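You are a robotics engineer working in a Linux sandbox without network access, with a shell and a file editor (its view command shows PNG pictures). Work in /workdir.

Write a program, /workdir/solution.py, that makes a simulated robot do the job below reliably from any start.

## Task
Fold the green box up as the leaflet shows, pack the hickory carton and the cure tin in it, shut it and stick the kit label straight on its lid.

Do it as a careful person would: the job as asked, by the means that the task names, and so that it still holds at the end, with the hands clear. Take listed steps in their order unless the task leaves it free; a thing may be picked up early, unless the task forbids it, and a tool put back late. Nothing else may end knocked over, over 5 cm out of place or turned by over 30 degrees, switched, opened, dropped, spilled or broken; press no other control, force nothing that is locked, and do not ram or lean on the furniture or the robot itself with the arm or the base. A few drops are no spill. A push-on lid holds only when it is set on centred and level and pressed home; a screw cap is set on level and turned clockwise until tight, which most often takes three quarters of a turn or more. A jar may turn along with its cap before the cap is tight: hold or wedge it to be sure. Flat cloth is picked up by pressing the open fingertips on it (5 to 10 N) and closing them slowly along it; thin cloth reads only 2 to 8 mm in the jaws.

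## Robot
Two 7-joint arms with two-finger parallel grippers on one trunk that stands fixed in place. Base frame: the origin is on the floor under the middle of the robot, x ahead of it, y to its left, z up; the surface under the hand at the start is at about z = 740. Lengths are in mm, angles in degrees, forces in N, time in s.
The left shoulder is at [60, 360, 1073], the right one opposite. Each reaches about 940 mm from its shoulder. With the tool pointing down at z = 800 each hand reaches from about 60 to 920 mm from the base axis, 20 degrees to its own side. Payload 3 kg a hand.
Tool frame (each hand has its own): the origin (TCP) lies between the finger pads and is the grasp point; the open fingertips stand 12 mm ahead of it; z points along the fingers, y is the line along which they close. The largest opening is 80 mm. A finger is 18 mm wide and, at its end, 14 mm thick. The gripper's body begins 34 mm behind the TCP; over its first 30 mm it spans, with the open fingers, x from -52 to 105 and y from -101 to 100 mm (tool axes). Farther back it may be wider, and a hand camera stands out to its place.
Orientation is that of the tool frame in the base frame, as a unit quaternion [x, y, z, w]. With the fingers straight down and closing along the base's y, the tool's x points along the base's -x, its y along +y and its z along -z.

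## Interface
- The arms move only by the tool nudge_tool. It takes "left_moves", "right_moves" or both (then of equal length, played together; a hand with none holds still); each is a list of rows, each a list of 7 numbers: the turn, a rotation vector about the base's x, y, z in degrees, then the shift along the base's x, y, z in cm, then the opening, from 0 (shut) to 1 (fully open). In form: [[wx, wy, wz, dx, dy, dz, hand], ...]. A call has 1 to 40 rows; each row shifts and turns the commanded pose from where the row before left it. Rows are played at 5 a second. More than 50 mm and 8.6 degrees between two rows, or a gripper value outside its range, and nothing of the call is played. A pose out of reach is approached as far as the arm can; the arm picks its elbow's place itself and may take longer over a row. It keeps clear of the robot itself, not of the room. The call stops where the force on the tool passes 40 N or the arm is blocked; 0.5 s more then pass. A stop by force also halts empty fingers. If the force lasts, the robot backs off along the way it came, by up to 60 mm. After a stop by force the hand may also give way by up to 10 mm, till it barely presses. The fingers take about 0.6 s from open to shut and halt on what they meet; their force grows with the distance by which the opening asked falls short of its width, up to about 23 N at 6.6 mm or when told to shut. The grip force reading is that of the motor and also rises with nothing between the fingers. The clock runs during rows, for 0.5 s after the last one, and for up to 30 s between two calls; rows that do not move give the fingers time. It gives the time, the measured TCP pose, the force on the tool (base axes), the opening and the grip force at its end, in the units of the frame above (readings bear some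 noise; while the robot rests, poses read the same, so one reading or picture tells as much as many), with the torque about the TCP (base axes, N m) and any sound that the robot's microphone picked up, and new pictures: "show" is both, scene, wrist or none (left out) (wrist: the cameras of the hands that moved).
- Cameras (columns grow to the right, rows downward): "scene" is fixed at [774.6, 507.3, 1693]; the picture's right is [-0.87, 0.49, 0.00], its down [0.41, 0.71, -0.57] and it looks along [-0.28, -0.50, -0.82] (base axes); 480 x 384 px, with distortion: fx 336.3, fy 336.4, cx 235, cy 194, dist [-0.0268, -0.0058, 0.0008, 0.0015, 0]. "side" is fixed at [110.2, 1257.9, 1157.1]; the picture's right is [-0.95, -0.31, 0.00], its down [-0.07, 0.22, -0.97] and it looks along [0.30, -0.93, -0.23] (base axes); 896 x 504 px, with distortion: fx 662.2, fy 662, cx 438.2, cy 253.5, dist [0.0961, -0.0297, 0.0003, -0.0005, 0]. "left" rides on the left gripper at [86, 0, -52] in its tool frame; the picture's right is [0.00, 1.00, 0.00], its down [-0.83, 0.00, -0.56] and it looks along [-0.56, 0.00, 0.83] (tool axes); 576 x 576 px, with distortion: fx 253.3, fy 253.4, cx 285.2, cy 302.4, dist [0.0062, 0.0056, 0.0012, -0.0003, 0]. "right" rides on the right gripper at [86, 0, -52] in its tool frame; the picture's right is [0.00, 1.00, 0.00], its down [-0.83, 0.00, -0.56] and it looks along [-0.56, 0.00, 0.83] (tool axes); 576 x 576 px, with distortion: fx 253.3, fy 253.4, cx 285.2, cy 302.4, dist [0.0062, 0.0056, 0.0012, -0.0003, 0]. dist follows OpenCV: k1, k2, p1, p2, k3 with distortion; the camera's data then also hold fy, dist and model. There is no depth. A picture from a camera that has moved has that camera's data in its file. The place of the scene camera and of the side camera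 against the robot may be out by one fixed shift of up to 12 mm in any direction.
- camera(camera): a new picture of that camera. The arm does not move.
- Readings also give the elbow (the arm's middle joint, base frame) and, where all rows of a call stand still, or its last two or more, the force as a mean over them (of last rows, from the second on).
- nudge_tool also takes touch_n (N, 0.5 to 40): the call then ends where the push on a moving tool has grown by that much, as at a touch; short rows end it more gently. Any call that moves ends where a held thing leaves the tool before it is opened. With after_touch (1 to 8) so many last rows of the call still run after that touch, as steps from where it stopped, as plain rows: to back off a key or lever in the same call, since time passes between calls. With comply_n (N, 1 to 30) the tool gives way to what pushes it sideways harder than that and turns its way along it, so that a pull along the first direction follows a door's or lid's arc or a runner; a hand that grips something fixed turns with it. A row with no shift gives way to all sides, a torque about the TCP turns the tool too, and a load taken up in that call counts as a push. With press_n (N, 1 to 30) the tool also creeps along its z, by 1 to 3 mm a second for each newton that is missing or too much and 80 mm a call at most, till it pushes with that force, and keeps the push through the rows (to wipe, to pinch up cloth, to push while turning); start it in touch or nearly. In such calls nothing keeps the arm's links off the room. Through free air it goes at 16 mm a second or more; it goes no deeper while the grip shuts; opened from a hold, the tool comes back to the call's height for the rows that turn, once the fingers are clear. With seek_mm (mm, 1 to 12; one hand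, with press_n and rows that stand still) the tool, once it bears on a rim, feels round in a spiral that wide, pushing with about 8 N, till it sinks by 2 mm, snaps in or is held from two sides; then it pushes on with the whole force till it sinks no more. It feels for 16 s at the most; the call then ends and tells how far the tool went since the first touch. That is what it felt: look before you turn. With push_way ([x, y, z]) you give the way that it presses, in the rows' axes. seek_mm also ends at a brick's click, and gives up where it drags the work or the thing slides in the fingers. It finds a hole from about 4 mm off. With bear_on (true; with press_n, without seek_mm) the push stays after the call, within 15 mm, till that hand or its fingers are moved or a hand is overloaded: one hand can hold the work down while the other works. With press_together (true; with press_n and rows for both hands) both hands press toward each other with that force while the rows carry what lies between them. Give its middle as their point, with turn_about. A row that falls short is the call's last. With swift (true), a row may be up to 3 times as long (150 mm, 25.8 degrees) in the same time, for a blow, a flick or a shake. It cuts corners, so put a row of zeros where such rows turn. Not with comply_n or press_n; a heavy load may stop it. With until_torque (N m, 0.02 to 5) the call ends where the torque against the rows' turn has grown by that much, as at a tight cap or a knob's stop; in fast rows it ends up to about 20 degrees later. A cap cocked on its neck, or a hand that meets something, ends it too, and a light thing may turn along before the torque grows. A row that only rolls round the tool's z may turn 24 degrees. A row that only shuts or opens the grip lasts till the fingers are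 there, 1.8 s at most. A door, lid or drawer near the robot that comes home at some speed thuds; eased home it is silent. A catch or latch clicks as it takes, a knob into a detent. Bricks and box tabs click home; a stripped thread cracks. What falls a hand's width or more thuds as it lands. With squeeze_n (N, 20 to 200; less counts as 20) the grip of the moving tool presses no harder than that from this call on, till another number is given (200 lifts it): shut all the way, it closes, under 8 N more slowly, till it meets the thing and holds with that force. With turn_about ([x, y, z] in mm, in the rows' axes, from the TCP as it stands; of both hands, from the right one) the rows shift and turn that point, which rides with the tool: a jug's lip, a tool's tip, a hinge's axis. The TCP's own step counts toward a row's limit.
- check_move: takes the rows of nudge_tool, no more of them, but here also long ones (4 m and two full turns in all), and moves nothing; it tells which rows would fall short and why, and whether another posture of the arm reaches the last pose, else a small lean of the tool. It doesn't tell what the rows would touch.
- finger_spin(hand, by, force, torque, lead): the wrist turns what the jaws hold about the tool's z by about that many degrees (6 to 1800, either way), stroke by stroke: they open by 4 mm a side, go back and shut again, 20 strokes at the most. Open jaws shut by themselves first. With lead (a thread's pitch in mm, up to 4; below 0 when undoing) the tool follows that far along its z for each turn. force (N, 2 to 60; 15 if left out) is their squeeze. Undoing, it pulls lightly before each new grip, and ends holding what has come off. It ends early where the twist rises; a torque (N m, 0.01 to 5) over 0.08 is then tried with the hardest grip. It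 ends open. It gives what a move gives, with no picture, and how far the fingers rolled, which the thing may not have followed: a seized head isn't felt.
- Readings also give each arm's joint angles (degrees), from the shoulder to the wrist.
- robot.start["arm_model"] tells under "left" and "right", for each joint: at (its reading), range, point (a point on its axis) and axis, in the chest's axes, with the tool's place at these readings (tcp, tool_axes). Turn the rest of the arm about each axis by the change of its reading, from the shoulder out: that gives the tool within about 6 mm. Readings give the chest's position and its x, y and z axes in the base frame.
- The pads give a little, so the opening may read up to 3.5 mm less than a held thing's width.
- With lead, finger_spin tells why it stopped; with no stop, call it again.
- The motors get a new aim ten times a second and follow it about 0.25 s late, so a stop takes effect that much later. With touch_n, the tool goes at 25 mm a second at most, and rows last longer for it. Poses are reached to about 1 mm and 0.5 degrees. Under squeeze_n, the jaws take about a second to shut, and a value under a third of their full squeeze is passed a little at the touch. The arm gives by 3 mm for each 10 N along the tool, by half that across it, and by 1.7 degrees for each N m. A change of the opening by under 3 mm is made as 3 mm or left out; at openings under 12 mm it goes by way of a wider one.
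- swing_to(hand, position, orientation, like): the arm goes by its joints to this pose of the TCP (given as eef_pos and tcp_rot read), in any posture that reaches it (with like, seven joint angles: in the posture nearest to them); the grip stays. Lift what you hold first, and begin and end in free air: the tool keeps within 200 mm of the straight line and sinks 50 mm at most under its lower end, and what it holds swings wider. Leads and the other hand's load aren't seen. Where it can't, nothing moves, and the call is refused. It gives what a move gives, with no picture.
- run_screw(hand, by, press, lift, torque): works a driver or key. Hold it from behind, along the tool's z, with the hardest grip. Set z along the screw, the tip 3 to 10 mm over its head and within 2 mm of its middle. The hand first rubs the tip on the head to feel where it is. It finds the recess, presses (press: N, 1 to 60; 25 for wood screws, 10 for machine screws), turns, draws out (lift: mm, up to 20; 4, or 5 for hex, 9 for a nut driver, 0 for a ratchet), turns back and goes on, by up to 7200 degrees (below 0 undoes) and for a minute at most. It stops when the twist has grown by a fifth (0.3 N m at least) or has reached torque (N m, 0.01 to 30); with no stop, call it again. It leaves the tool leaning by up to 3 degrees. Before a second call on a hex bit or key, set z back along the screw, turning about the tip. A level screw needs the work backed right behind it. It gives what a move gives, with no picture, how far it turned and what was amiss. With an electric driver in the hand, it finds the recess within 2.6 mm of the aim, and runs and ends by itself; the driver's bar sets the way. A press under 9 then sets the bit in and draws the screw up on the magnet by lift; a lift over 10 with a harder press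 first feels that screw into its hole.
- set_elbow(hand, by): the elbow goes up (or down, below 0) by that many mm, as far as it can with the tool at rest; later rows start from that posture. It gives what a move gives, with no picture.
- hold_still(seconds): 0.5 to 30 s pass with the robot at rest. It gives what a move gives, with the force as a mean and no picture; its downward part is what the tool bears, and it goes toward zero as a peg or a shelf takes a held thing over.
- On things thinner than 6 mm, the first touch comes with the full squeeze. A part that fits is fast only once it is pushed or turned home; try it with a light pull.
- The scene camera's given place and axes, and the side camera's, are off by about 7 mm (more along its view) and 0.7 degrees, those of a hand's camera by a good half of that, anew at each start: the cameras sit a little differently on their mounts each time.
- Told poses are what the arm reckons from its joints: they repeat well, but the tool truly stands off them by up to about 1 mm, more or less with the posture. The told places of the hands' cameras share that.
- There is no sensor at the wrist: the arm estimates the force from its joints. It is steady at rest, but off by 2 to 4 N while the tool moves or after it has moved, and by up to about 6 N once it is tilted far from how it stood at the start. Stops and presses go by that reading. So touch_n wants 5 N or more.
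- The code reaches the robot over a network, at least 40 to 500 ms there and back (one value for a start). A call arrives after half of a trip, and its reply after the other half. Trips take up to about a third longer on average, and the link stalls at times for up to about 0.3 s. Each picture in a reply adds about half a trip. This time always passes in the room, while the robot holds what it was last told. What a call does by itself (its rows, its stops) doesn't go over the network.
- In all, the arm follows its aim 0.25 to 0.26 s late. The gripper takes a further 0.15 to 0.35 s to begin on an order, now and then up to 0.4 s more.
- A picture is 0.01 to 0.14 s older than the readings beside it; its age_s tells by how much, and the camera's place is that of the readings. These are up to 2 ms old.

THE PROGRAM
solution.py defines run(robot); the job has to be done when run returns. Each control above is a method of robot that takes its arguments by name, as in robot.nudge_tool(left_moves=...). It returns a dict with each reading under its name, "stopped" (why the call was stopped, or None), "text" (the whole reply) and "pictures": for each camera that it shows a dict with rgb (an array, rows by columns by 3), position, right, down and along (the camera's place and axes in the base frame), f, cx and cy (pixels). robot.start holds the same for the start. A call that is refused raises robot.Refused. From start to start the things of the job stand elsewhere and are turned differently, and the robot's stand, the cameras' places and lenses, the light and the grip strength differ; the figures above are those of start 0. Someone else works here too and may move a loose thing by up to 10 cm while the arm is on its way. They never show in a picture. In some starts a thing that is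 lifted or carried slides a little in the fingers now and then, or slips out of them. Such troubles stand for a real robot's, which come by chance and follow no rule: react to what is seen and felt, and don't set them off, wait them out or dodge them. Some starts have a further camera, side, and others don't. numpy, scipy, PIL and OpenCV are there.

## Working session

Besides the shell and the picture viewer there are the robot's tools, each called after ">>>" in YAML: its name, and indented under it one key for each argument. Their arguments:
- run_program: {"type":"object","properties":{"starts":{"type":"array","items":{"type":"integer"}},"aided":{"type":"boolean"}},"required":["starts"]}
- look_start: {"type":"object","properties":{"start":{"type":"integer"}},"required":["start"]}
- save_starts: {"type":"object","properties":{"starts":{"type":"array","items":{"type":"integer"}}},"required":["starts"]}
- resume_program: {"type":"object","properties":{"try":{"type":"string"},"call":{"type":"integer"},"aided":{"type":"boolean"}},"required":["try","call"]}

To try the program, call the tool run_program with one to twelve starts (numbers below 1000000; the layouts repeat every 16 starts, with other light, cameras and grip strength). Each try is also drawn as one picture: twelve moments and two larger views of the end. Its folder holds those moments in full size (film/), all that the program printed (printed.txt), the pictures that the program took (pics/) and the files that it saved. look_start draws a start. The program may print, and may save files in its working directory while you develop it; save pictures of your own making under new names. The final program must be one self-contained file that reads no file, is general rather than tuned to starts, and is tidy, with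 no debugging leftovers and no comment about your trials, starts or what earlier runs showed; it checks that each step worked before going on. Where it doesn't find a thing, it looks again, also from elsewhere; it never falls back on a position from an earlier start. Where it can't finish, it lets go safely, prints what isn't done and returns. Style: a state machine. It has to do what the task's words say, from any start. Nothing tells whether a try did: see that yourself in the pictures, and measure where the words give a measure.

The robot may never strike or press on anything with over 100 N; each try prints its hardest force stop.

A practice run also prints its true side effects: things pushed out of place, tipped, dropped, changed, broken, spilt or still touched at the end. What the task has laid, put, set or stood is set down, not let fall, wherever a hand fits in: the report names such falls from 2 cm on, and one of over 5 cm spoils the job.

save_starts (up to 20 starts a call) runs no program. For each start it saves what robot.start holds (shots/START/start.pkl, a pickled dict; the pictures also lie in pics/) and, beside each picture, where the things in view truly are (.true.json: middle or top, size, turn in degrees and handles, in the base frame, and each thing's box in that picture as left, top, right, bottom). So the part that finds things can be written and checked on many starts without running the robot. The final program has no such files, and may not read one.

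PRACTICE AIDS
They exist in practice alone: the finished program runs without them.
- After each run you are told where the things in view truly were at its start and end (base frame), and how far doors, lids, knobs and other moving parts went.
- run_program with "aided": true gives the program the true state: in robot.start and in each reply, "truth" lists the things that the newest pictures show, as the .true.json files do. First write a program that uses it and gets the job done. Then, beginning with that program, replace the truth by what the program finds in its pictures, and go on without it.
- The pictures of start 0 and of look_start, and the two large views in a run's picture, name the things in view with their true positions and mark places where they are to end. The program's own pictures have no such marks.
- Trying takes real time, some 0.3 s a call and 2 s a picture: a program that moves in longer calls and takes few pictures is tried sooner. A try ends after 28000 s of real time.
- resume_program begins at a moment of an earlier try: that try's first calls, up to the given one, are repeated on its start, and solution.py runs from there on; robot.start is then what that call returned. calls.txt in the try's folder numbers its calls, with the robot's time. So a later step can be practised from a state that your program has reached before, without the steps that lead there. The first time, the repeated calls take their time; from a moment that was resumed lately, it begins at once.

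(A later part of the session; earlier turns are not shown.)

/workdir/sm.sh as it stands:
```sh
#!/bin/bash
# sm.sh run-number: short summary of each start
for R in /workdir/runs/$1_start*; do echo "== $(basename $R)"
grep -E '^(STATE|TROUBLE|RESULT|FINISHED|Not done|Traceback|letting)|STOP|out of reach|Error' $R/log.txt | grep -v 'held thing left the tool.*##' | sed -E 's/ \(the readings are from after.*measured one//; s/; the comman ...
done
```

```bash
cd /workdir; cat src/f_job.py
```

```text
# ---------------------------------------------------------------- the job

class Job:
    """The state machine. Each state looks, hands over if its part is done, and else acts and comes again."""

    VISITS = 7

    def __init__(self, robot):
        self.arms = Arms(robot)
        self.mounts = {side: np.zeros(6) for side in SIDES}
        self.visits = Counter()
        self.box = self.room = self.label = None
        self.edge = 0.0        # the x of the table's near edge
        self.lies = {}
        self.packed = set()
        self.views = []        # the pictures of the last look
        self.worked = []       # creases that were bent since the last look
        self.fresh = False     # nothing was touched since the last look
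        self.taken_from = None  # the grip at which the carried item was picked up

    def run(self, state=None):
        state = state or self.survey
        while state:
            self.visits[state] += 1
            if self.visits[state] > self.VISITS:
                print(f"Not done: could not {state.__doc__}, so the steps after it were left out too.")
                break
            try:
                state = state()
            except Trouble as trouble:
                print(f"{state.__name__}: {trouble}")
                self.let_go()
        self.let_go()

    def let_go(self):
        """Put back what is carried, open both hands and take them up."""
        arms = self.arms
        arms.frame, self.fresh = TABLE, False
        higher, lower = sorted(SIDES, key=lambda side: -arms.at(side).tip[2])
        for side in (higher, lower, higher):
            try:
                if side == LEFT and self.taken_from and arms.gap(LEFT) > arms.asked_gap[LEFT] + 1.5:
                    rise = max(0, 115 - arms.at(LEFT).tip[2])
                    arms.one(LEFT, [moved(arms.at(LEFT), 0, 0, rise), moved(self.taken_from, 0, 0, 100)], step=20)
                    self.set_down(self.taken_from, 80)
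                if arms.at(side).tip[2] < 270:
                    clear = drawn_back(arms.at(side), 50)
                    above = moved(clear, 0, 0, max(0, 210 - clear.tip[2]))
                    path = [clear, above, way((*clear.tip[:2], 300), straightened(clear.turn))]
                    arms.one(side, [jaws(arms.gap(side) + 24)] * 3 + path, step=20, giving=True)
                    arms.unwind(side)
            except Trouble as trouble:
                print(f"letting go: {trouble}")
        self.taken_from = None

    # ------------------------------------------------------------ looking

    def snap(self, paths, step=45):
        """Play {side: waypoints}, come to rest and give the views of these hands."""
        self.arms.both({side: path + [STILL] * 2 for side, path in paths.items()}, step, 8.4, show="wrist")
        return [View(self.arms, side, self.mounts[side]) for side in paths]

    def lookout(self, side, v=20):
        """The way to a place from which this hand's camera sees the whole box."""
        goal, here = mirrored(side, way((250, v, 360), lean(20) * OUTWARD, 80)), self.arms.at(side)
        path = []
        if here.tip[2] < 280:
            path.append(Way(vec(side * max(side * here.tip[0], 230), max(here.tip[1], -30), 290)))
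        if (goal.turn * here.turn.inv()).magnitude() > np.radians(130):
            path.append(way((side * 230, v, 320), FORWARD))
        return path + [goal]

    def look(self):
        """Measure the box with both hand cameras, and make its frame the arms' frame."""
        box, arms = self.box, self.arms
        if not self.fresh:
            views = []
            for v in (20, -70, 110):
                middle = placed(box.pose, MIDDLE * (box["back"] < 30))
                arms.frame = vec(np.clip(middle[0] - 60 * (box["back"] < 30), 420, 600), np.clip(middle[1], 0, 210), WORK_YAW)
                views = self.snap({side: self.lookout(side, v) for side in SIDES})
                if follow_box(box, views, self.worked) > 0.5:
                    break
                if box["back"] < 30 and (blank := find_blank(views)):
                    box.state[:3] = blank.pose
            else:
                raise Trouble("the box does not look as it should")
            for side in SIDES:
                arms.unwind(side)
            self.worked, self.fresh, self.views = [], True, views
        arms.frame = box.pose.copy()
        return box

    def bend(self, creases):
        """Note what the creases should come to in the move that follows."""
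        for crease, angle in creases.items():
            self.box[crease] = angle
        self.worked, self.fresh = self.worked + list(creases), False

    def bring_box(self, side, grip, goal):
        if self.is_off(goal, 8, 2):
            self.box.state[:3] = goal
            carry_box(self.arms, side, grip, goal)
        self.fresh = False

    def stands_at(self, goal):
        """Whether the box, its walls rolled, stands at this pose. If not, it is taken there."""
        if not self.is_off(goal, 25, 6):
            return True
        self.bring_box(RIGHT, pinch_front_wall(self.arms, RIGHT, 90, 36), goal)
        leave_front_wall(self.arms, RIGHT)
        return False

    def is_off(self, goal, distance, angle):
        pose = self.box.pose
        return np.linalg.norm(pose[:2] - goal[:2]) > distance or abs(wrap(pose[2] - goal[2])) > angle

    @property
    def flat_pose(self):
        return vec(self.edge + 165, WORK_Y[LEFT], WORK_YAW)

    @property
    def work_x(self):
        return float(np.clip(500, self.edge + 85, self.edge + 235))

    def work_pose(self, side):
        return vec(self.work_x, WORK_Y[side], WORK_YAW)

    @property
    def shut_pose(self):
        return vec(self.work_x, *SHUT_PLACE[label_hand(self.label)[0]])

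    # ------------------------------------------------------------ states

    def survey(self):
        """find the things on the table"""
        again = self.visits[self.survey] - 1
        self.arms.frame, views = vec(35 * (again % 3), 45 * wrap(again, 3), 0), []
        for left, right in (((400, 300, 180), (400, -150, 180)), ((540, 330, 90), (540, -100, 120)),
                            ((540, 200, 269), (540, -200, 270))):
            views += self.snap({side: [way((x, y, 300), upright(heading), 80)]
                                for side, (x, y, heading) in zip(SIDES, (left, right))})
        self.box = find_blank(views)
        if self.box is None:
            raise Trouble("the blank is not in sight")
        spread = np.r_[20, 20, 10, np.zeros(len(SLOT))]
        fit_edges(self.box, views, spread, (12, 8))
        if fit_edges(self.box, views, spread, mounts=list(self.mounts.values())) < 0.7:
            raise Trouble("the blank is not clearly seen")
        self.edge = find_table_edge(views)
        self.label = find_label(views, self.edge)
        self.lies = {item: find_item(item, views, self.edge) for item in ITEMS}
        if self.label is None or None in self.lies.values():
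            raise Trouble("the label, the carton or the tin is not in sight")
        self.room = Room(views, self.edge, self.box.hulls() + [footprint(lie) for lie in self.lies.values()],
                         [placed(self.label.pose, FEEDER)])
        self.arms.one(LEFT, [way((500, 300, 300), upright(180))], step=45, angle=8.4)
        return self.clear_table

    def clear_table(self):
        """move the carton and the tin out of the way"""
        banned = work_area(slide_paths(self.box.pose, self.flat_pose), self.work_x)
        in_way = [item for item in ITEMS if (banned & Plan.cover([footprint(self.lies[item], -8)])).any()]
        if not in_way:
            return self.place_blank
        item = max(in_way, key=lambda item: self.lies[item].pose[1])
        lie = self.locate(item)
        others = Plan.cover([footprint(self.lies[other], 45) for other in ITEMS if other != item])
        goal = parking_place(lie, banned | others, self.room, self.edge)
        if goal is None:
            raise Trouble(f"there is no room for the {item.name}")
        height = self.pick(item, 17, 34)
        place = way((*goal[:2], height), rot(Z, goal[2]) * ITEM_GRIP)
        self.arms.one(LEFT, [moved(place, 0, 0, 34)])
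        self.lies[item] = Lie(goal, lie.size)
        self.set_down(place, 80)
        self.locate(item)
        return self.clear_table

    def place_blank(self):
        """slide the blank to where it is folded"""
        arms = self.arms
        self.look()
        if not self.is_off(self.flat_pose, 20, 5) and abs(self.box.pose[0] - self.flat_pose[0]) < 10:
            return self.raise_front
        plan = next_cage(slide_paths(self.box.pose, self.flat_pose), self.room)
        if plan is None:
            raise Trouble("there is no way to get at the blank")
        cage, poses = plan

        def caged(stages):
            paths = {}
            for side, (edges, turn) in cage.items():
                inward = -rot(Z, poses[:, 2].mean()).apply(edges[0][1] + edges[1][1])
                paths[side] = [way(in_notch(edges, pose[None], turn, play)[0] + Z * z, cornered(turn, inward), 0)
                               for pose, z, play in stages]
            return paths

        arms.frame, self.fresh = TABLE, False
        arms.both(caged([(poses[0], 150, 9)]), step=45, angle=8.4)
        for side in SIDES:
            arms.unwind(side, 30)
        arms.both(caged([(poses[0], 14, 9)]), step=45)
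        arms.both(caged([(poses[0], 1.1, 9), (poses[0], 1.1, 3)]), step=3)
        arms.both(caged([(pose, 1.1, 3) for pose in poses[1:]]), step=11, loaded=True)
        self.box.state[:3] = poses[-1]
        arms.both(caged([(poses[-1], 3, 8), (poses[-1], 150, 8)]), step=40)
        return self.place_blank

    def raise_front(self):
        """fold up the front wall"""
        box = self.look()
        if box["front"] > 58:
            return self.raise_back
        if box["front"] < 12 and self.is_off(self.flat_pose, 26, 8):
            return self.place_blank
        angle = box["front"]
        self.bend({"front": 86, ("front ear", LEFT): -24, ("front ear", RIGHT): -24})
        fold_front_wall(self.arms, angle)
        return self.raise_front

    def raise_back(self):
        """fold up the back wall"""
        arms, box = self.arms, self.look()
        if box["back"] > 52:
            return self.fold_ears
        slope = box["back"] + 0.75 * box["lid"]
        if slope < 22:
            grip, slope = pinch_front_wall(arms, RIGHT, box["front"]), 27
            self.bring_box(RIGHT, grip, vec(min(self.work_x, self.edge + 175), WORK_Y[LEFT], WORK_YAW))
            self.bend({"back": slope})
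            crease_back_wall(arms, grip)
        self.bend({"back": 64})
        fold_back_wall(arms, slope)
        return self.raise_back

    def fold_ears(self):
        """fold in the four ears"""
        arms, box = self.arms, self.look()
        for side in SIDES:
            ears = [ear for ear in ("back ear", "front ear") if box[ear, side] < 58]
            if ears:
                grip = pinch_front_wall(arms, -side, box["front"], 68, 17)
                self.bring_box(-side, grip, self.work_pose(side))
                arms.press(-side, 8, bear_on=True)
                self.bend({(ear, side): 78 for ear in ears})
                if "back ear" in ears:
                    fold_back_ear(arms, side, box["back"])
                if "front ear" in ears:
                    fold_front_ear(arms, side)
                leave_front_wall(arms, -side)
                return self.fold_ears
        return self.raise_sides

    def raise_sides(self):
        """fold up the side walls"""
        arms, box = self.arms, self.look()
        for side in SIDES:
            if box["outer", side] < 30:
                grip = pinch_front_wall(arms, -side, box["front"])
                self.bring_box(-side, grip, self.work_pose(side))
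                self.bend({("outer", side): 42})
                raise_side_flap(arms, side, grip, not box.firm)
                leave_front_wall(arms, -side)
                return self.raise_sides
        return self.roll_right

    def roll_right(self):
        """roll the right wall over its ears"""
        return self.roll(RIGHT, self.roll_right, self.roll_left)

    def roll_left(self):
        """roll the left wall over its ears"""
        return self.roll(LEFT, self.roll_left, self.pack)

    def is_rolled(self, side):
        return self.box["outer", side] > 80 and self.box["rim", side] + self.box["inner", side] > 160

    def roll(self, side, again, onward):
        arms, box = self.arms, self.look()
        if self.is_rolled(side):
            box.lock(side)
            return onward
        if box["outer", side] < 20:
            return self.raise_sides
        first, grip = not box.firm, None
        if not first or self.is_off(self.work_pose(side), 30, 12):
            grip = pinch_front_wall(arms, -side, box["front"])
            self.bring_box(-side, grip, self.work_pose(side))
        if first and grip:
            leave_front_wall(arms, -side)
            return again
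        if first:
            hold_by_tuck(arms, -side, box, 72, 86, 30)
        else:
            arms.press(-side, 10, bear_on=True)
        slope, curled = box["outer", side], box["rim", side] + box["inner", side] > 60
        self.bend({("outer", side): 50, ("rim", side): 45, ("inner", side): 60})
        if curled:
            gather_side_flap(arms, side)
        else:
            curl_side_flap(arms, side, slope)
        if first:
            arms.press(-side, 7, path=[mirrored(-side, on_tuck(87, 101, 0, 0, 30))], step=8, bear_on=True)
        if seat_side_wall(arms, side):
            box.state[[SLOT[name, side] for name in ("outer", "rim", "inner", "front ear", "back ear")]] = 90
            box["front"] = box["back"] = 90
            self.worked = [("outer", side)]
            if first:
                self.bend({"lid": -8})
                arms.sided(-side, [on_tuck(87, slope, 0, 0, 30) for slope in (95, 88, 81, 74, 67, 60, 67, 74)], step=20)
        leave_side_wall(arms, side)
        (leave_tuck if first else leave_front_wall)(arms, -side)
        return again

    def pack(self):
        """pack the carton and the tin"""
        arms, box = self.arms, self.look()
        self.packed |= {item for item in ITEMS if lies_in_box(item, self.views, box.pose)}
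        for item, u in zip(ITEMS, (40, -40)):
            if item not in self.packed:
                self.fresh = False
                self.locate(item)
                height = self.pick(item, 10, 95)
                arms.frame = box.pose.copy()
                turn = lean(-np.sign(u) * 8) * rot(Z, -90) * ITEM_GRIP
                views = self.snap({LEFT: [way((-260, -25, height + 96), turn), way((u, -25, height + 96), turn)]}, 30)
                held = find_item(item, views, self.edge, 96)
                v = -25 - local(box.pose, held.pose * (1, 1, 0))[1] if held else 0
                arms.ease_in(LEFT, [way((u, v, height + 74), turn), way((u, v + 5, height + 39), turn)])
                self.set_down(way((u, v + 5, height + CARD + 6), turn), self.lies[item].size[1] + 12)
                arms.one(LEFT, [way((u, -30, 115), turn), way((-230, -30, 150), turn)])
                return self.pack
        return self.fold_wings

    def fold_wings(self):
        """fold in the lid's wings"""
        arms, box = self.arms, self.look()
        sides = [side for side in SIDES if box["wing", side] < 66]
        if not sides:
            return self.fold_tuck
        side = sides[0]
        if self.stands_at(self.work_pose(side)):
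            self.bend({("wing", side): 85})
            hold_by_tuck(arms, -side, box, 90, 101)
            fold_wing(arms, side, 101)
            leave_tuck(arms, -side)
        return self.fold_wings

    def fold_tuck(self):
        """crease the tuck flap"""
        arms, box = self.arms, self.look()
        if box["tuck"] > 35:
            return self.shut
        if self.stands_at(self.work_pose(RIGHT)):
            grip = pinch_front_wall(arms, LEFT, 90, 36)
            arms.press(LEFT, 10, bear_on=True)
            hold_by_tuck(arms, RIGHT, box, 90, 88, 45)
            self.bend({"lid": -28, "tuck": 53})
            fold_tuck(arms, RIGHT, 45)
            leave_tuck(arms, RIGHT)
            self.bring_box(LEFT, grip, self.shut_pose)
            leave_front_wall(arms, LEFT)
        return self.fold_tuck

    def shut(self):
        """shut the lid"""
        arms, box = self.arms, self.look()
        if box.lid_slope > 168:
            return self.stick_label
        if box.lid_slope < 100 and not self.stands_at(self.shut_pose):
            return self.shut
        slope, tuck = box.lid_slope, min(box["tuck"], 56)  # seen edge on, it may read as folded flat
        self.bend({"lid": 90})
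        box["tuck"] = box["wing", LEFT] = box["wing", RIGHT] = 90
        shut_lid(arms, slope, tuck)
        return self.shut

    def stick_label(self):
        """stick the label on the lid"""
        arms, box = self.arms, self.look()
        if self.label_on_lid():
            return self.press_label
        self.fresh = False
        side, turn = self.face_label()
        peel_label(arms, side, turn)
        if fit_edges(Label(self.label.pose, self.label.state[3]), self.snap({side: []}), vec(3, 3, 2, 0)) > 0.6:
            raise Trouble("the label is still on its feeder")
        arms.frame = box.pose.copy()
        offer_label(arms, side, turn)
        lay_label(arms, side, self.held_label(side))
        return self.press_label

    def press_label(self):
        """press the label down"""
        self.look()
        self.fresh = False
        smooth_label(self.arms, -label_hand(self.label)[0])
        return self.finish

    def finish(self):
        """check the result"""
        if self.look().lid_slope < 168:
            print("Not done: the lid has come open again.")
        elif not self.label_on_lid():
            print("Not done: the label does not lie straight in its place on the lid.")

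    # ------------------------------------------------------------ items and label

    def face_label(self):
        """Measure the label from near by, and make its frame the arms' frame. Gives the hand and its turn."""
        arms = self.arms
        side, turn = label_hand(self.label)
        if side == LEFT:
            arms.frame = TABLE
            arms.one(RIGHT, [way((520, -400, 360), upright(270)), way((440, -760, 340), upright(270))], step=45)
            arms.one(LEFT, [way((440, 0, 280), upright(90))], step=45)
        arms.frame = self.label.pose.copy()
        views = self.snap({side: [mirrored(side, way((-30, 0, 205), turn, 80))]})
        if fit_edges(self.label, views, vec(6, 6, 3, 0)) < 0.6:
            arms.frame = TABLE
            for x, y in ((560, -200), (460, -80)):
                views += self.snap({side: [way((x, y, 300), upright(180 + 90 * side))]})
            self.label = find_label(views, self.edge) or self.label
            raise Trouble("the label is not where it was")
        arms.frame = self.label.pose.copy()
        return side, turn

    def held_label(self, side):
        """The pose of the label that hangs from this hand, as the other one sees it against the lid."""
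        arms = self.arms
        plane = rot(Z, arms.frame[2]) * LABEL_SLOPE, arms.on_table(side).tip
        views = self.snap({-side: [way((-side * 210, 110, 220), upright(90 + 45 * side), 0),
                                   way((LABEL_SPOT[0], 115, 170), PRESSER)]}, 40)
        label = Label(vec(0, 32, 0), 0, plane)
        if fit_edges(label, views, vec(10, 15, 8, 5), (18, 8, 4, 3)) < 0.6:
            print("The label is not clearly seen in the jaws; it is laid as it was gripped.")
            return vec(0, 30, 0)
        return label.pose

    def label_on_lid(self):
        pose = self.box.pose
        label = Label(vec(*placed(pose, LABEL_SPOT)[:2], pose[2]), LABEL_SPOT[2])
        return fit_edges(label, self.views, vec(6, 6, 4, 0)) > 0.6 and abs(label.pose[2] - pose[2]) < 5

    def locate(self, item):
        """Look at an item from near by; where it is gone, look for it all over the left of the table."""
        self.arms.frame, views = TABLE, []
        x, y = self.lies[item].pose[:2]
        for spot, heading in (((np.clip(x - 20, 400, 760), np.clip(y, 200, 620), 190), 180), ((450, 300, 300), 180),
                              ((600, 330, 300), 90), ((600, 200, 300), 180), ((600, 250, 300), 260)):
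            views += self.snap({LEFT: [way(spot, upright(heading), 80)]})
            lie = find_item(item, views, self.edge)
            if lie:
                self.lies[item] = lie
                return lie
        raise Trouble(f"the {item.name} is not in sight")

    def pick(self, item, depth, lift):
        """Take an item across its width with the left hand and lift it. Gives the fingertips' height on it."""
        arms = self.arms
        for _ in range(3):
            pose, size = self.lies[item]
            headings = [180 + wrap(pose[2] + flip - 180) for flip in (0, 180)]
            heading = max((h for h in headings if 70 <= h <= 265),
                          key=lambda h: min(20, self.room.clearance(pose * (1, 1, 0) + hand_footprint(h)).min()) - abs(h - 180) / 100)
            grip = way((*pose[:2], size[2] - depth), rot(Z, heading) * ITEM_GRIP, 80)
            lie = find_item(item, self.snap({LEFT: [moved(grip, 0, 0, depth + z) for z in (120, 60)]}), self.edge)
            if lie is None:
                self.locate(item)
                continue
            self.lies[item] = lie
            if np.linalg.norm(lie.pose[:2] - pose[:2]) < 8 and abs(wrap(lie.pose[2] - pose[2], 180)) < 6:
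                break
        else:
            raise Trouble(f"the {item.name} does not keep still")
        arms.one(LEFT, [moved(grip, 0, 0, depth + 8)])
        arms.ease_in(LEFT, [grip])
        arms.one(LEFT, [jaws(size[1] - 6)] * 2)
        if abs(arms.gap(LEFT) - size[1] + 1.5) > 3:
            raise Trouble(f"the {item.name} is not in the jaws")
        self.taken_from = grip._replace(gap=None)
        arms.one(LEFT, [moved(self.taken_from, 0, 0, lift)])
        return grip.tip[2]

    def set_down(self, place, gap):
        """Lower the carried item until it stands, at place or a little above it, and let go."""
        arms = self.arms
        arms.one(LEFT, [moved(place, 0, 0, 14)])
        arms.one(LEFT, [moved(place, 0, 0, -1)], step=4, touch_n=6)
        arms.one(LEFT, [jaws(gap)] * 3 + [moved(place, 0, 0, 55)._replace(gap=gap)])
        self.taken_from = None


def run(robot):
    Job(robot).run()
```

```bash
cd /workdir; ./sm.sh 118; ls runs | tail -12; ls runs/118_start168; cat dev/dry.py; cat dev/off.py; cat dev/stub.py
```

```text
== 118_start163
survey#0 clear_table#4x3 place_blank#28x2 raise_front#39
  #56 fold_front_wall:1136 t=128 | r[54.7 -86.9 47.7] F[-1 -3 -1] g0.0 STOP: stopped in row 15 (left hand): the force on the tool passed its limit at 40 N ## F=62 B=3 box[2 9] y2 tilt3 
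TROUBLE raise_front stopped in row 15 (left hand): the force on the tool passed its limit at 40 N raise_front#60x2 raise_back#79x2 fold_ears#105x3 raise_sides#138x2
  #166 raise_side_flap:1219 t=410 | l[-60.0 -66.1 41.6] F[1 -1 1] g2.7 STOP: stopped in row 3 (left hand): the force on the tool passed its limit at 40 N ## F=90 LO=38 Lfe=86 Lbe=81 RO=8 RT=4 RI=3 Rfe=82 Rbe=85 box[-1 1] y0 
TROUBLE raise_sides stopped in row 3 (left hand): the force on the tool passed its limit at 40 N raise_sides#169
TROUBLE raise_sides the box does not look as it should raise_sides#172
TROUBLE raise_sides the box does not look as it should raise_sides#175
TROUBLE raise_sides the box does not look as it should raise_sides#178
TROUBLE raise_sides the box does not look as it should 
RESULT kit label[462 39 75] y-27 t0; cure tin[-309 31 10] y89 t0; hickory carton[-199 249 10] y89 t0; F=79 B=49 lid=8 tk=1 LO=37 LT=1 LI=1 Lfe=81 Lbe=81 Lw=0 RO=-0 RT=-2 RI=-1 Rfe=82 Rbe=85 Rw=0 
FINISHED #181 t=464 
== 118_start164
survey#0 clear_table#4x3 place_blank#26x3 raise_front#43x2 raise_back#68x2 fold_ears#94x3 raise_sides#124x3 roll_right#156x2 roll_left#176x2 pack#198x3 fold_wings#226x4 fold_tuck#262x2 shut#280x2 stick_label#298 press_label#320 finish#342
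RESULT kit label[18 -1 66] y0 t2; cure tin[-40 4 13] y-90 t0; hickory carton[42 3 13] y-89 t0; 
FINISHED #343 t=924 
== 118_start166
survey#0 clear_table#4x3 place_blank#26x2 raise_front#33x2 raise_back#57x2 fold_ears#82x3 raise_sides#112x3 roll_right#144x2 roll_left#163x2 pack#185x3 fold_wings#213x4 fold_tuck#249x2 shut#267x2 stick_label#285 press_label#307 finish#329
RESULT kit label[20 2 66] y0 t2; cure tin[-41 0 13] y-90 t0; hickory carton[42 4 13] y-89 t0; 
FINISHED #330 t=861 
== 118_start167
survey#0 clear_table#4x2 place_blank#15x2 raise_front#23x2 raise_back#51
  #66 hold_down:1034 t=161 | r[222.3 0.5 21.9] F[-1 1 1] g79.9 STOP: stopped in row 3 (right hand): the force on the tool passed its limit at 40 N ## lid=5 Rfe=-23 box[-1 -1] y1 
TROUBLE raise_back stopped in row 3 (right hand): the force on the tool passed its limit at 40 N raise_back#68
  #74 fold_back_wall:1173 t=184 | l[-20.1 312.2 161.9] F[0 0 -1] g0.0 STOP: stopped in row 1 (right hand): the force on the tool passed its limit at 40 N ## lid=5 Rfe=-23 box[0 -1] y0 
TROUBLE raise_back stopped in row 1 (right hand): the force on the tool passed its limit at 40 N raise_back#76
  #79 hold_down:1034 t=203 | r[221.8 1.3 19.0] F[0 -0 1] g79.9 STOP: stopped in row 3 (right hand): the force on the tool passed its limit at 40 N ## lid=5 Rfe=-23 box[0 -1] y0 
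TROUBLE raise_back stopped in row 3 (right hand): the force on the tool passed its limit at 40 N raise_back#81x2 fold_ears#92x3 raise_sides#122x3 roll_right#154x2 roll_left#173x2 pack#195x3 fold_wings#223x4 fold_tuck#260x2 shut#278x2 stick_label#296 press_label#318 finish#340
RESULT kit label[18 1 66] y0 t2; cure tin[-42 3 13] y-90 t0; hickory carton[41 5 13] y-89 t0; RT=82 RI=98 
FINISHED #341 t=856 
== 118_start168
survey#0 clear_table#4x3 place_blank#26
  #31 place_blank:1653 t=77 | l[499.7 285.1 1.0] F[-0 4 1] g0.0 | r[552.3 -123.8 1.9] F[2 -5 2] g9.5 STOP: stopped in row 9 (right hand): the force on the tool passed its limit at 40 N ##  box[532 82] y-109 
TROUBLE place_blank stopped in row 9 (right hand): the force on the tool passed its limit at 40 N place_blank#33x2 raise_front#41x2 raise_back#71x2 fold_ears#98x3 raise_sides#128x3 roll_right#160x2 roll_left#184x2 pack#208x3 fold_wings#236x4 fold_tuck#273x2 shut#291x2 stick_label#309
  #310 snap:1508 t=775 | r[17.1 -482.7 286.6] F[1 0 3] g80.0 STOP: stopped in row 12 (right hand): the force on the tool passed its limit at 40 N || right hand out of reach: row 11 (row 11: the arm would meet the other arm; short  
TROUBLE stick_label stopped in row 12 (right hand): the force on the tool passed its limit at 40 N stick_label#310
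  #312 snap:1508 t=781 | r[14.5 -481.3 288.5] F[0 0 1] g80.0 STOP: stopped in row 12 (right hand): the force on the tool passed its limit at 40 N || right hand out of reach: row 11 (row 11: the arm would meet the other arm; short  
TROUBLE stick_label stopped in row 12 (right hand): the force on the tool passed its limit at 40 N stick_label#312
  #314 snap:1508 t=788 | r[15.9 -482.7 286.4] F[-2 -3 0] g80.0 STOP: stopped in row 12 (right hand): the force on the tool passed its limit at 40 N || right hand out of reach: row 11 (row 11: the arm would meet the other arm; shor 
TROUBLE stick_label stopped in row 12 (right hand): the force on the tool passed its limit at 40 N stick_label#314
  #316 snap:1508 t=794 | r[20.9 -457.5 282.7] F[-0 1 3] g80.0 STOP: stopped in row 12 (left hand): the force on the tool passed its limit at 47 N || right hand out of reach: row 11 (row 11: the arm would meet the other arm; short  
TROUBLE stick_label stopped in row 12 (left hand): the force on the tool passed its limit at 47 N stick_label#316
  #318 snap:1508 t=801 | r[21.2 -460.0 282.9] F[0 0 1] g80.0 STOP: stopped in row 12 (left hand): the force on the tool passed its limit at 47 N || right hand out of reach: row 11 (row 11: the arm would meet the other arm; short b 
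TROUBLE stick_label stopped in row 12 (left hand): the force on the tool passed its limit at 47 N 
RESULT kit label[321 193 75] y26 t0; cure tin[-43 2 13] y-90 t0; hickory carton[41 3 13] y-90 t0; RT=84 RI=95 
FINISHED #318 t=801 
== 118_start169
survey#0 clear_table#4x3 place_blank#26x2 raise_front#35x2 raise_back#69x2 fold_ears#94x3 raise_sides#124x3 roll_right#156x2 roll_left#175x2 pack#197x3 fold_wings#225x4 fold_tuck#261x2 shut#279x2 stick_label#297 press_label#320 finish#342
RESULT kit label[18 0 66] y0 t2; cure tin[-40 3 13] y-89 t0; hickory carton[41 6 13] y-90 t0; 
FINISHED #343 t=814 
113_start146
113_start149
114_start144
115_start144
116_start145
117_start145
118_start163
118_start164
118_start166
118_start167
118_start168
118_start169
calls.txt
film
film.png
item215.pkl
item229.pkl
log.txt
look027.pkl
look034.pkl
look040.pkl
look069.pkl
look096.pkl
look111.pkl
look128.pkl
look144.pkl
look160.pkl
look184.pkl
look207.pkl
look221.pkl
look235.pkl
look249.pkl
look259.pkl
look272.pkl
look290.pkl
look309.pkl
look311.pkl
look313.pkl
look315.pkl
look317.pkl
pics
printed.txt
solution.py
state000.bin
state004.bin
state015.bin
state026.bin
state033.bin
state039.bin
state041.bin
state068.bin
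state071.bin
state095.bin
state098.bin
state110.bin
state127.bin
state128.bin
state143.bin
state159.bin
state160.bin
state183.bin
state184.bin
state206.bin
state208.bin
state220.bin
state234.bin
state236.bin
state248.bin
state258.bin
state271.bin
state273.bin
state289.bin
state291.bin
state308.bin
state309.bin
state310.bin
state312.bin
state314.bin
state316.bin
"""dry run from a saved survey: ideal robot with min-norm joint tracking; vision replaced by what the job expects"""
import sys, os, pickle, numpy as np, glob, zlib, base64, linecache, re
sys.path.insert(0, '/workdir/dev'); from stub import Stub; import kin
os.chdir('/workdir/tmp'); G = {}
SRC = ''.join(open('/workdir/src/'+f).read() for f in sorted(os.listdir('/workdir/src'))); LINES = SRC.split('\n')
exec(compile(SRC, 'sol', 'exec'), G); globals().update(G)
np.set_printoptions(precision=0, suppress=True, linewidth=250, formatter={'float': lambda x: '%.0f' % x})
k = int(sys.argv[1]); f = [f for f in sorted(glob.glob('/workdir/runs/*/state00[1-9].bin')) if int(re.search(r'start(\d+)', f)[1]) % 16 == k][-1]
d = pickle.loads(zlib.decompress(base64.b64decode(open(f).read()))); r = Stub(k); job = Job(r); N = {i.name: i for i in ITEMS}
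job.box = Box(d['box']); job.label = Label(d['label'][:3], d['label'][3]); job.room = Room.__new__(Room); job.room.distance = d['room'].astype(float)
job.lies = {N[n]: Lie(*l) for n, l in d['lies'].items()}; job.edge = d['edge']
def snap(self, paths, step=45):
    self.arms.both({s: p+[STILL]*2 for s, p in paths.items()}, step=45, angle=8.4); return []
Job.snap = snap
G['follow_box'] = lambda *a, **k: 1; G['fit_edges'] = lambda *a, **k: sys._getframe(1).f_code.co_name != 'stick_label' and sys._getframe(2).f_code.co_name != 'stick_label' or sys._getframe(1).f_code.co_name == 'face_label'; PK = []; G['lies_in_box'] = lambda item, *a: job.visits[job.pack] > 1+ITEMS.index(item)
G['find_item'] = lambda item, views, *a, **k: job.lies[item] if len(a) < 2 else None
if os.path.exists('/workdir/dev/dry_x.py'): exec(open('/workdir/dev/dry_x.py').read())
Arms.force = lambda self, side: vec(0, 0, 0) if 'idle =' in LINES[sys._getframe(1).f_lineno-1] else vec(0, -8, 0)
def stack():
    f = sys._getframe(2); names = []
    while f: names.append(f.f_code.co_name); f = f.f_back
    return [n for n in names if n not in ('both', 'one', 'sided', 'press', 'snap', 'nudge_tool', 'play', 'drive', 'g', '<module>', 'run')]
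def hook(s, l, rr, kw):
    names = stack(); s.r['text'] = 'click' if 'seat_side_wall' in names and 'press_n' in kw else ''
    if 'ease_in' in names or 'place_blank' in names: s.r['stopped'] = None
    if 'pick' in names and s.r['left_finger_gap'] < 70: s.r['left_finger_gap'] += 4.5
    for h, m in (('left', l), ('right', rr)):
        if m and 'pinch' in names: s.r[h+'_finger_gap'] = 3
        s.r[h+'_joint angles'] = list(Q[h][0])
NEAR = {}; Q = {h: kin.track(h, np.array(r.start[h+'_eef_pos']), Rotation.from_quat(r.start[h+'_tcp_rot']), np.array(r.start[h+'_joint angles'])) for h in HAND.values()}
def rowhook(old, l, rr):
    n = stack(); name = n[0]+('<'+n[1] if n[0] in ('hold_down', 'pinch', 'unpinch', 'look', 'pinch_front_wall', 'hold_by_tuck', 'carry_box', 'press_on_lid') else '')
    P = {h: [np.array(old[h+'_eef_pos']), Rotation.from_quat(old[h+'_tcp_rot']), old[h+'_finger_gap']] for h in ('left', 'right')}
    e = NEAR.setdefault(name, dict(hands=999, arm=999, joint=99, j='', j3=0, err=0, j6=99, fast=0))
    for i in range(len(l or rr)):
        for h, m in (('left', l), ('right', rr)):
            if not m: continue
            P[h] = [P[h][0]+10*np.array(m[i][3:6]), Rotation.from_rotvec(m[i][:3], degrees=True)*P[h][1], 80*m[i][6]]
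            if any(m[i][:6]):
                q0 = Q[h][0]; Q[h] = q, err, mar, _ = kin.track(h, P[h][0], P[h][1], Q[h][0], 6); e['err'] = max(e['err'], err)
                if q[5] < e['j6']: e['j6'] = q[5]; e['j6h'] = h[0]
                e['fast'] = max(e['fast'], np.abs(q-q0).max())
                if os.environ.get('TRACE') and os.environ['TRACE'] in name and i % 3 == 0: print(name, r.n, h[0], P[h][0], q, '%.0f' % err)
                if mar.min() < e['joint']: e['joint'] = mar.min(); e['j'] = '%s j%d' % (h[0], mar.argmin()+1)
                if abs(q[2]) > abs(e['j3']): e['j3'] = q[2]; e['q'] = h[0]+str(q)
        T = [(p+R.apply([0, 0, 12]), R, g) for p, R, g in P.values()]
        e['arm'] = min(e['arm'], kin.bodydist(T[0], Q['right'][3]), kin.bodydist(T[1], Q['left'][3]))
        if 'hands' in sys.argv and np.linalg.norm(T[0][0]-T[1][0]) < 260 and i % 2 == 0: e['hands'] = min(e['hands'], kin.handhand(*T)[0])
def swing_to(hand, position, orientation, like):
    q = np.array(like)
    for _ in range(6): q[0] += q[2]-like[2]; q[2] = like[2]; Q[hand] = kin.track(hand, np.array(position), Rotation.from_quat(orientation), q, 30); q = Q[hand][0].copy()
    r.r = dict(r.r); r.r[hand+'_joint angles'] = list(q); r.swings += 1; return r.r
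def check_move(**kw):
    (key, rows), = kw.items(); h = key[:-6]; p, R, q = np.array(r.r[h+'_eef_pos']), Rotation.from_quat(r.r[h+'_tcp_rot']), Q[h][0]
    for w in rows:
        for _ in range(10): p = p+np.array(w[3:6]); R = Rotation.from_rotvec(np.array(w[:3])/10, degrees=True)*R; q, err, mar, _ = kin.track(h, p, R, q, 10)
        if err > 3: return {'text': ''}
    return {'text': 'every row is in reach'}
r.rowhook = rowhook; r.hook = hook; r.swing_to = swing_to; r.check_move = check_move; r.swings = 0
for n, f in list(vars(Job).items()):
    if callable(f) and (f.__doc__ or 'A')[0].islower() and not n.startswith('_'):
        def g(self, f=f, n=n):
            if 'v' in sys.argv: print(n, r.n, '%.0f' % r.r['time_s'], self.box.pose, [l.pose for l in self.lies.values()] if n == 'clear_table' else '')
            return f(self)
        g.__name__ = n; g.__doc__ = f.__doc__; setattr(Job, n, g)
job.run(job.clear_table); print('layout', k, 'calls', r.n, 'rows', r.rows, 'swings', r.swings, 'time %.0f' % r.r['time_s'])
for n, e in NEAR.items():
    if e['hands'] < 15 or e['arm'] < 105 or e['joint'] < 5 or abs(e['j3']) > 60 or e['err'] > 3 or e['j6'] < 9: print('  %-30s hands %3.0f arm %3.0f margin %.0f %s err %.0f j6 %.0f%s fast %.0f %s' % (n, e['hands'], e['arm'], e['joint'], e['j'], e['err'], e['j6'], e.get('j6h'), e['fast'], e['q'] if abs(e['j3']) > 60 else ''))
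"""offline helpers: load the sources, make views from saved readings, overlays"""
import pickle, glob, time, types, sys
exec(''.join(open(f).read() for f in sorted(glob.glob('/workdir/src/*.py'))))
np.set_printoptions(precision=1, suppress=True, linewidth=200)
def views_of(readings, mounts):
    out = []
    for r in readings:
        a = Arms(types.SimpleNamespace(start=r))
        out += [View(a, s, mounts[s]) for s in SIDES if HAND[s] in r['pictures']]
    return out
def truth_of(readings):
    return {t['name']: t for r in readings for t in r.get('truth') or []}
def overlay(v, shape=None, size=480):
    im = np.clip(v.rgb, 0, 255).astype(np.uint8).copy()
    cv2.drawContours(im, cv2.findContours(v.hidden.astype(np.uint8), cv2.RETR_LIST, cv2.CHAIN_APPROX_NONE)[0], -1, (0,0,255), 1)
    if shape is not None:
        ch, n, t, w = find_edges(shape, v, 3); P = shape.rims(v.eye); px = v.project(P[0]); clear = shape.contrast(v, *P)[1]
        for i, tt, ww in zip(ch, t, w):
            ok = np.linalg.norm(px[i]-tt) < 1.5 and ww > 0.1
            cv2.circle(im, tuple((px[i]*16).astype(int)), 16, ((255,255,0) if clear[i] else (0,255,255)) if ok else (255,0,0), -1, shift=4)
    return cv2.resize(im, (size, size), interpolation=cv2.INTER_AREA)
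def save(ims, cols):
    ims = list(ims); ims += [ims[0]*0]*(-len(ims) % cols)
    cv2.imwrite('/workdir/tmp/a.png', np.vstack([np.hstack(ims[i:i+cols]) for i in range(0, len(ims), cols)])[..., ::-1])
"""ideal kinematic robot for dry runs"""
import numpy as np, pickle, copy
from scipy.spatial.transform import Rotation as Rot
class Stub:
    class Refused(Exception): pass
    def __init__(s, k=13):
        s.start = pickle.load(open('/workdir/shots/%d/start.pkl' % k, 'rb')); s.r = dict(s.start); s.r.update(stopped=None, text=''); s.n = 0; s.rows = 0; s.hook = None
    def nudge_tool(s, left_moves=None, right_moves=None, show=None, **kw):
        old = s.r; s.n += 1; s.r = r = dict(s.r); r['stopped'] = None
        if left_moves and right_moves: assert len(left_moves) == len(right_moves)
        for h, mv in (('left', left_moves), ('right', right_moves)):
            if not mv: continue
            assert 1 <= len(mv) <= 40
            for w in mv:
                assert all(type(x) is float for x in w) and 0 <= w[6] <= 1 and np.linalg.norm(w[:3]) <= 8.6 and np.linalg.norm(w[3:6]) <= 5, w
                r[h+'_eef_pos'] = list(np.array(r[h+'_eef_pos'])+10*np.array(w[3:6]))
                r[h+'_tcp_rot'] = list((Rot.from_rotvec(w[:3], degrees=True)*Rot.from_quat(r[h+'_tcp_rot'])).as_quat()); r[h+'_finger_gap'] = 80*w[6]
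        if getattr(s, 'rowhook', None): s.rowhook(old, left_moves, right_moves)
        s.rows += len(left_moves or right_moves); r['time_s'] += 0.5+0.2*len(left_moves or right_moves)
        if 'touch_n' in kw: r['stopped'] = 'as much as was asked'
        if s.hook: s.hook(s, left_moves, right_moves, kw)
        return r
    def swing_to(s, **kw): return s.r
    def check_move(s, **kw): return {'text': 'every row is in reach'}
    def camera(s, camera): return {'pictures': {camera: s.start['pictures'][camera]}}
    def hold_still(s, seconds): return s.r
if __name__ == '__main__':
    import runpy, os
    g = runpy.run_path('/workdir/solution.py'); os.chdir('/workdir/tmp'); r = Stub(); g['run'](r); print('dry ok', r.n, r.rows)
```

```bash
cd /workdir; ls runs/118_start168/pics | head -20; cat runs/118_start168/pics/$(ls runs/118_start168/pics | grep json | head -1); echo; cat dev/mont.py; cat dev/x_survey.py; head -12 runs/118_start168/log.txt | cut -c1-200; cat runs/118_start168/printed.txt | head -30; ls runs/118_start168/film; head -5 runs/118_start168/calls.txt | cut -c1-300
```

```text
000_left.json
000_left.png
000_right.json
000_right.png
000_scene.json
000_scene.png
000_side.json
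000_side.png
001_left.json
001_left.png
001_right.json
001_right.png
002_left.json
002_left.png
002_right.json
002_right.png
004_left.json
004_left.png
004_right.json
004_right.png
{"position": [334.0, 295.2, 1071.4], "right": [-0.0008, 1.0, 0.0017], "down": [0.8275, -0.0003, 0.5614], "along": [0.5614, 0.0019, -0.8275], "f": 253.3, "cx": 285.2, "cy": 302.4, "fy": 253.4, "dist": [0.0062, 0.0056, 0.0012, -0.0003, 0], "model": "radial", "age_s": 0.095}
import sys, glob
from PIL import Image, ImageDraw
# usage: mont.py cols size files...
cols=int(sys.argv[1]); sz=int(sys.argv[2]); fs=sys.argv[3:]
ims=[]
for f in fs:
    crop=None
    if '@' in f: f,c=f.split('@'); crop=tuple(map(int,c.split(',')))
    im=Image.open(f).convert('RGB')
    if crop: im=im.crop(crop)
    k=sz/im.size[0]; im=im.resize((sz,int(im.size[1]*k)),Image.LANCZOS)
    ImageDraw.Draw(im).text((3,3),f.split('/')[-1][:-4],fill=(255,255,0)); ims.append(im)
rows=[ims[i:i+cols] for i in range(0,len(ims),cols)]
H=[max(i.size[1] for i in r) for r in rows]
W=Image.new('RGB',(sz*min(cols,len(ims)),sum(H))); y=0
for r,h in zip(rows,H):
    for i,im in enumerate(r): W.paste(im,(i*sz,y))
    y+=h
W.save('/workdir/tmp/a.png')
import pickle
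def run(robot):
    a = Arms(robot); out = []
    def keep(): out.append({k: v for k, v in a.reading.items() if k != 'arm_model'})
    keep()
    for l, lh, r, rh, show in (((400,300),180,(400,-150),180,1), ((540,330),90,(540,-100),120,1), ((540,260),180,(540,-150),195,0), ((540,200),270,(540,-200),270,1)):
        a.both({LEFT: [way((*l,300), upright(lh), 80)]+[STILL]*2*show, RIGHT: [way((*r,300), upright(rh), 80)]+[STILL]*2*show}, step=45, angle=8.4, **({'show': 'wrist'} if show else {}))
        if show: keep()
    pickle.dump(out, open('survey.pkl', 'wb'))
STATE survey #0 t=0
  #1 snap:1508 t=2 | l[399.6 300.4 300.0] F[0 -0 0] g80.0 | r[399.7 -150.8 299.6] F[-1 -1 -0] g80.0 ##  box[512 53] y-118
  #2 snap:1508 t=6 | l[540.5 329.4 299.8] F[-0 -0 0] g80.0 | r[540.7 -99.8 299.7] F[-1 0 -0] g80.0 ##  box[512 53] y-118
  #3 snap:1508 t=12 | l[540.7 200.0 300.2] F[-0 0 0] g80.0 | r[540.7 -201.3 300.1] F[-1 0 -0] g80.0 ##  box[512 53] y-118
ITEM hickory carton (array([767, 356, -71]), 21) err[1.0 -1.0 -3.0]
ITEM cure tin (array([595, 391, 48]), 21) err[1.2 0.2 0.0]
  #4 survey:1605 t=18 | l[499.2 299.6 299.9] F[1 -1 1] g80.0 ##  box[512 53] y-118
STATE clear_table #4 t=18
  #5 snap:1508 t=20 | l[576.2 391.7 189.8] F[-0 -0 -0] g80.0 ##  box[512 53] y-118
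ITEM cure tin (array([595, 392, 48]), 21) err[1.0 1.0 0.0]
  #6 snap:1508 t=23 | l[594.6 392.5 81.0] F[0 -1 1] g80.0 ##  box[512 53] y-118
ITEM cure tin (array([594, 391, 48]), 21) err[0.5 0.0 0.0]
00_0s.png
01_35s.png
02_63s.png
03_106s.png
04_133s.png
05_195s.png
06_244s.png
07_347s.png
08_438s.png
09_613s.png
10_719s.png
11_802s.png
1 2.5 s nudge_tool
2 5.9 s nudge_tool
3 11.6 s nudge_tool
4 17.7 s nudge_tool
5 19.6 s nudge_tool
```

```bash
cd /workdir; P=runs/118_start168/pics; python3 dev/mont.py 3 420 $P/001_left.png $P/002_left.png $P/004_left.png $P/001_right.png $P/002_right.png $P/004_right.png; ls runs/*/survey.pkl | head -40; ls $P | sed -n 20,30p
```

```text
runs/078_start12/survey.pkl
runs/078_start14/survey.pkl
runs/078_start15/survey.pkl
runs/078_start2/survey.pkl
runs/078_start6/survey.pkl
004_right.png
008_left.json
008_left.png
009_left.json
009_left.png
021_left.json
021_left.png
022_left.json
022_left.png
024_left.json
024_left.png
```

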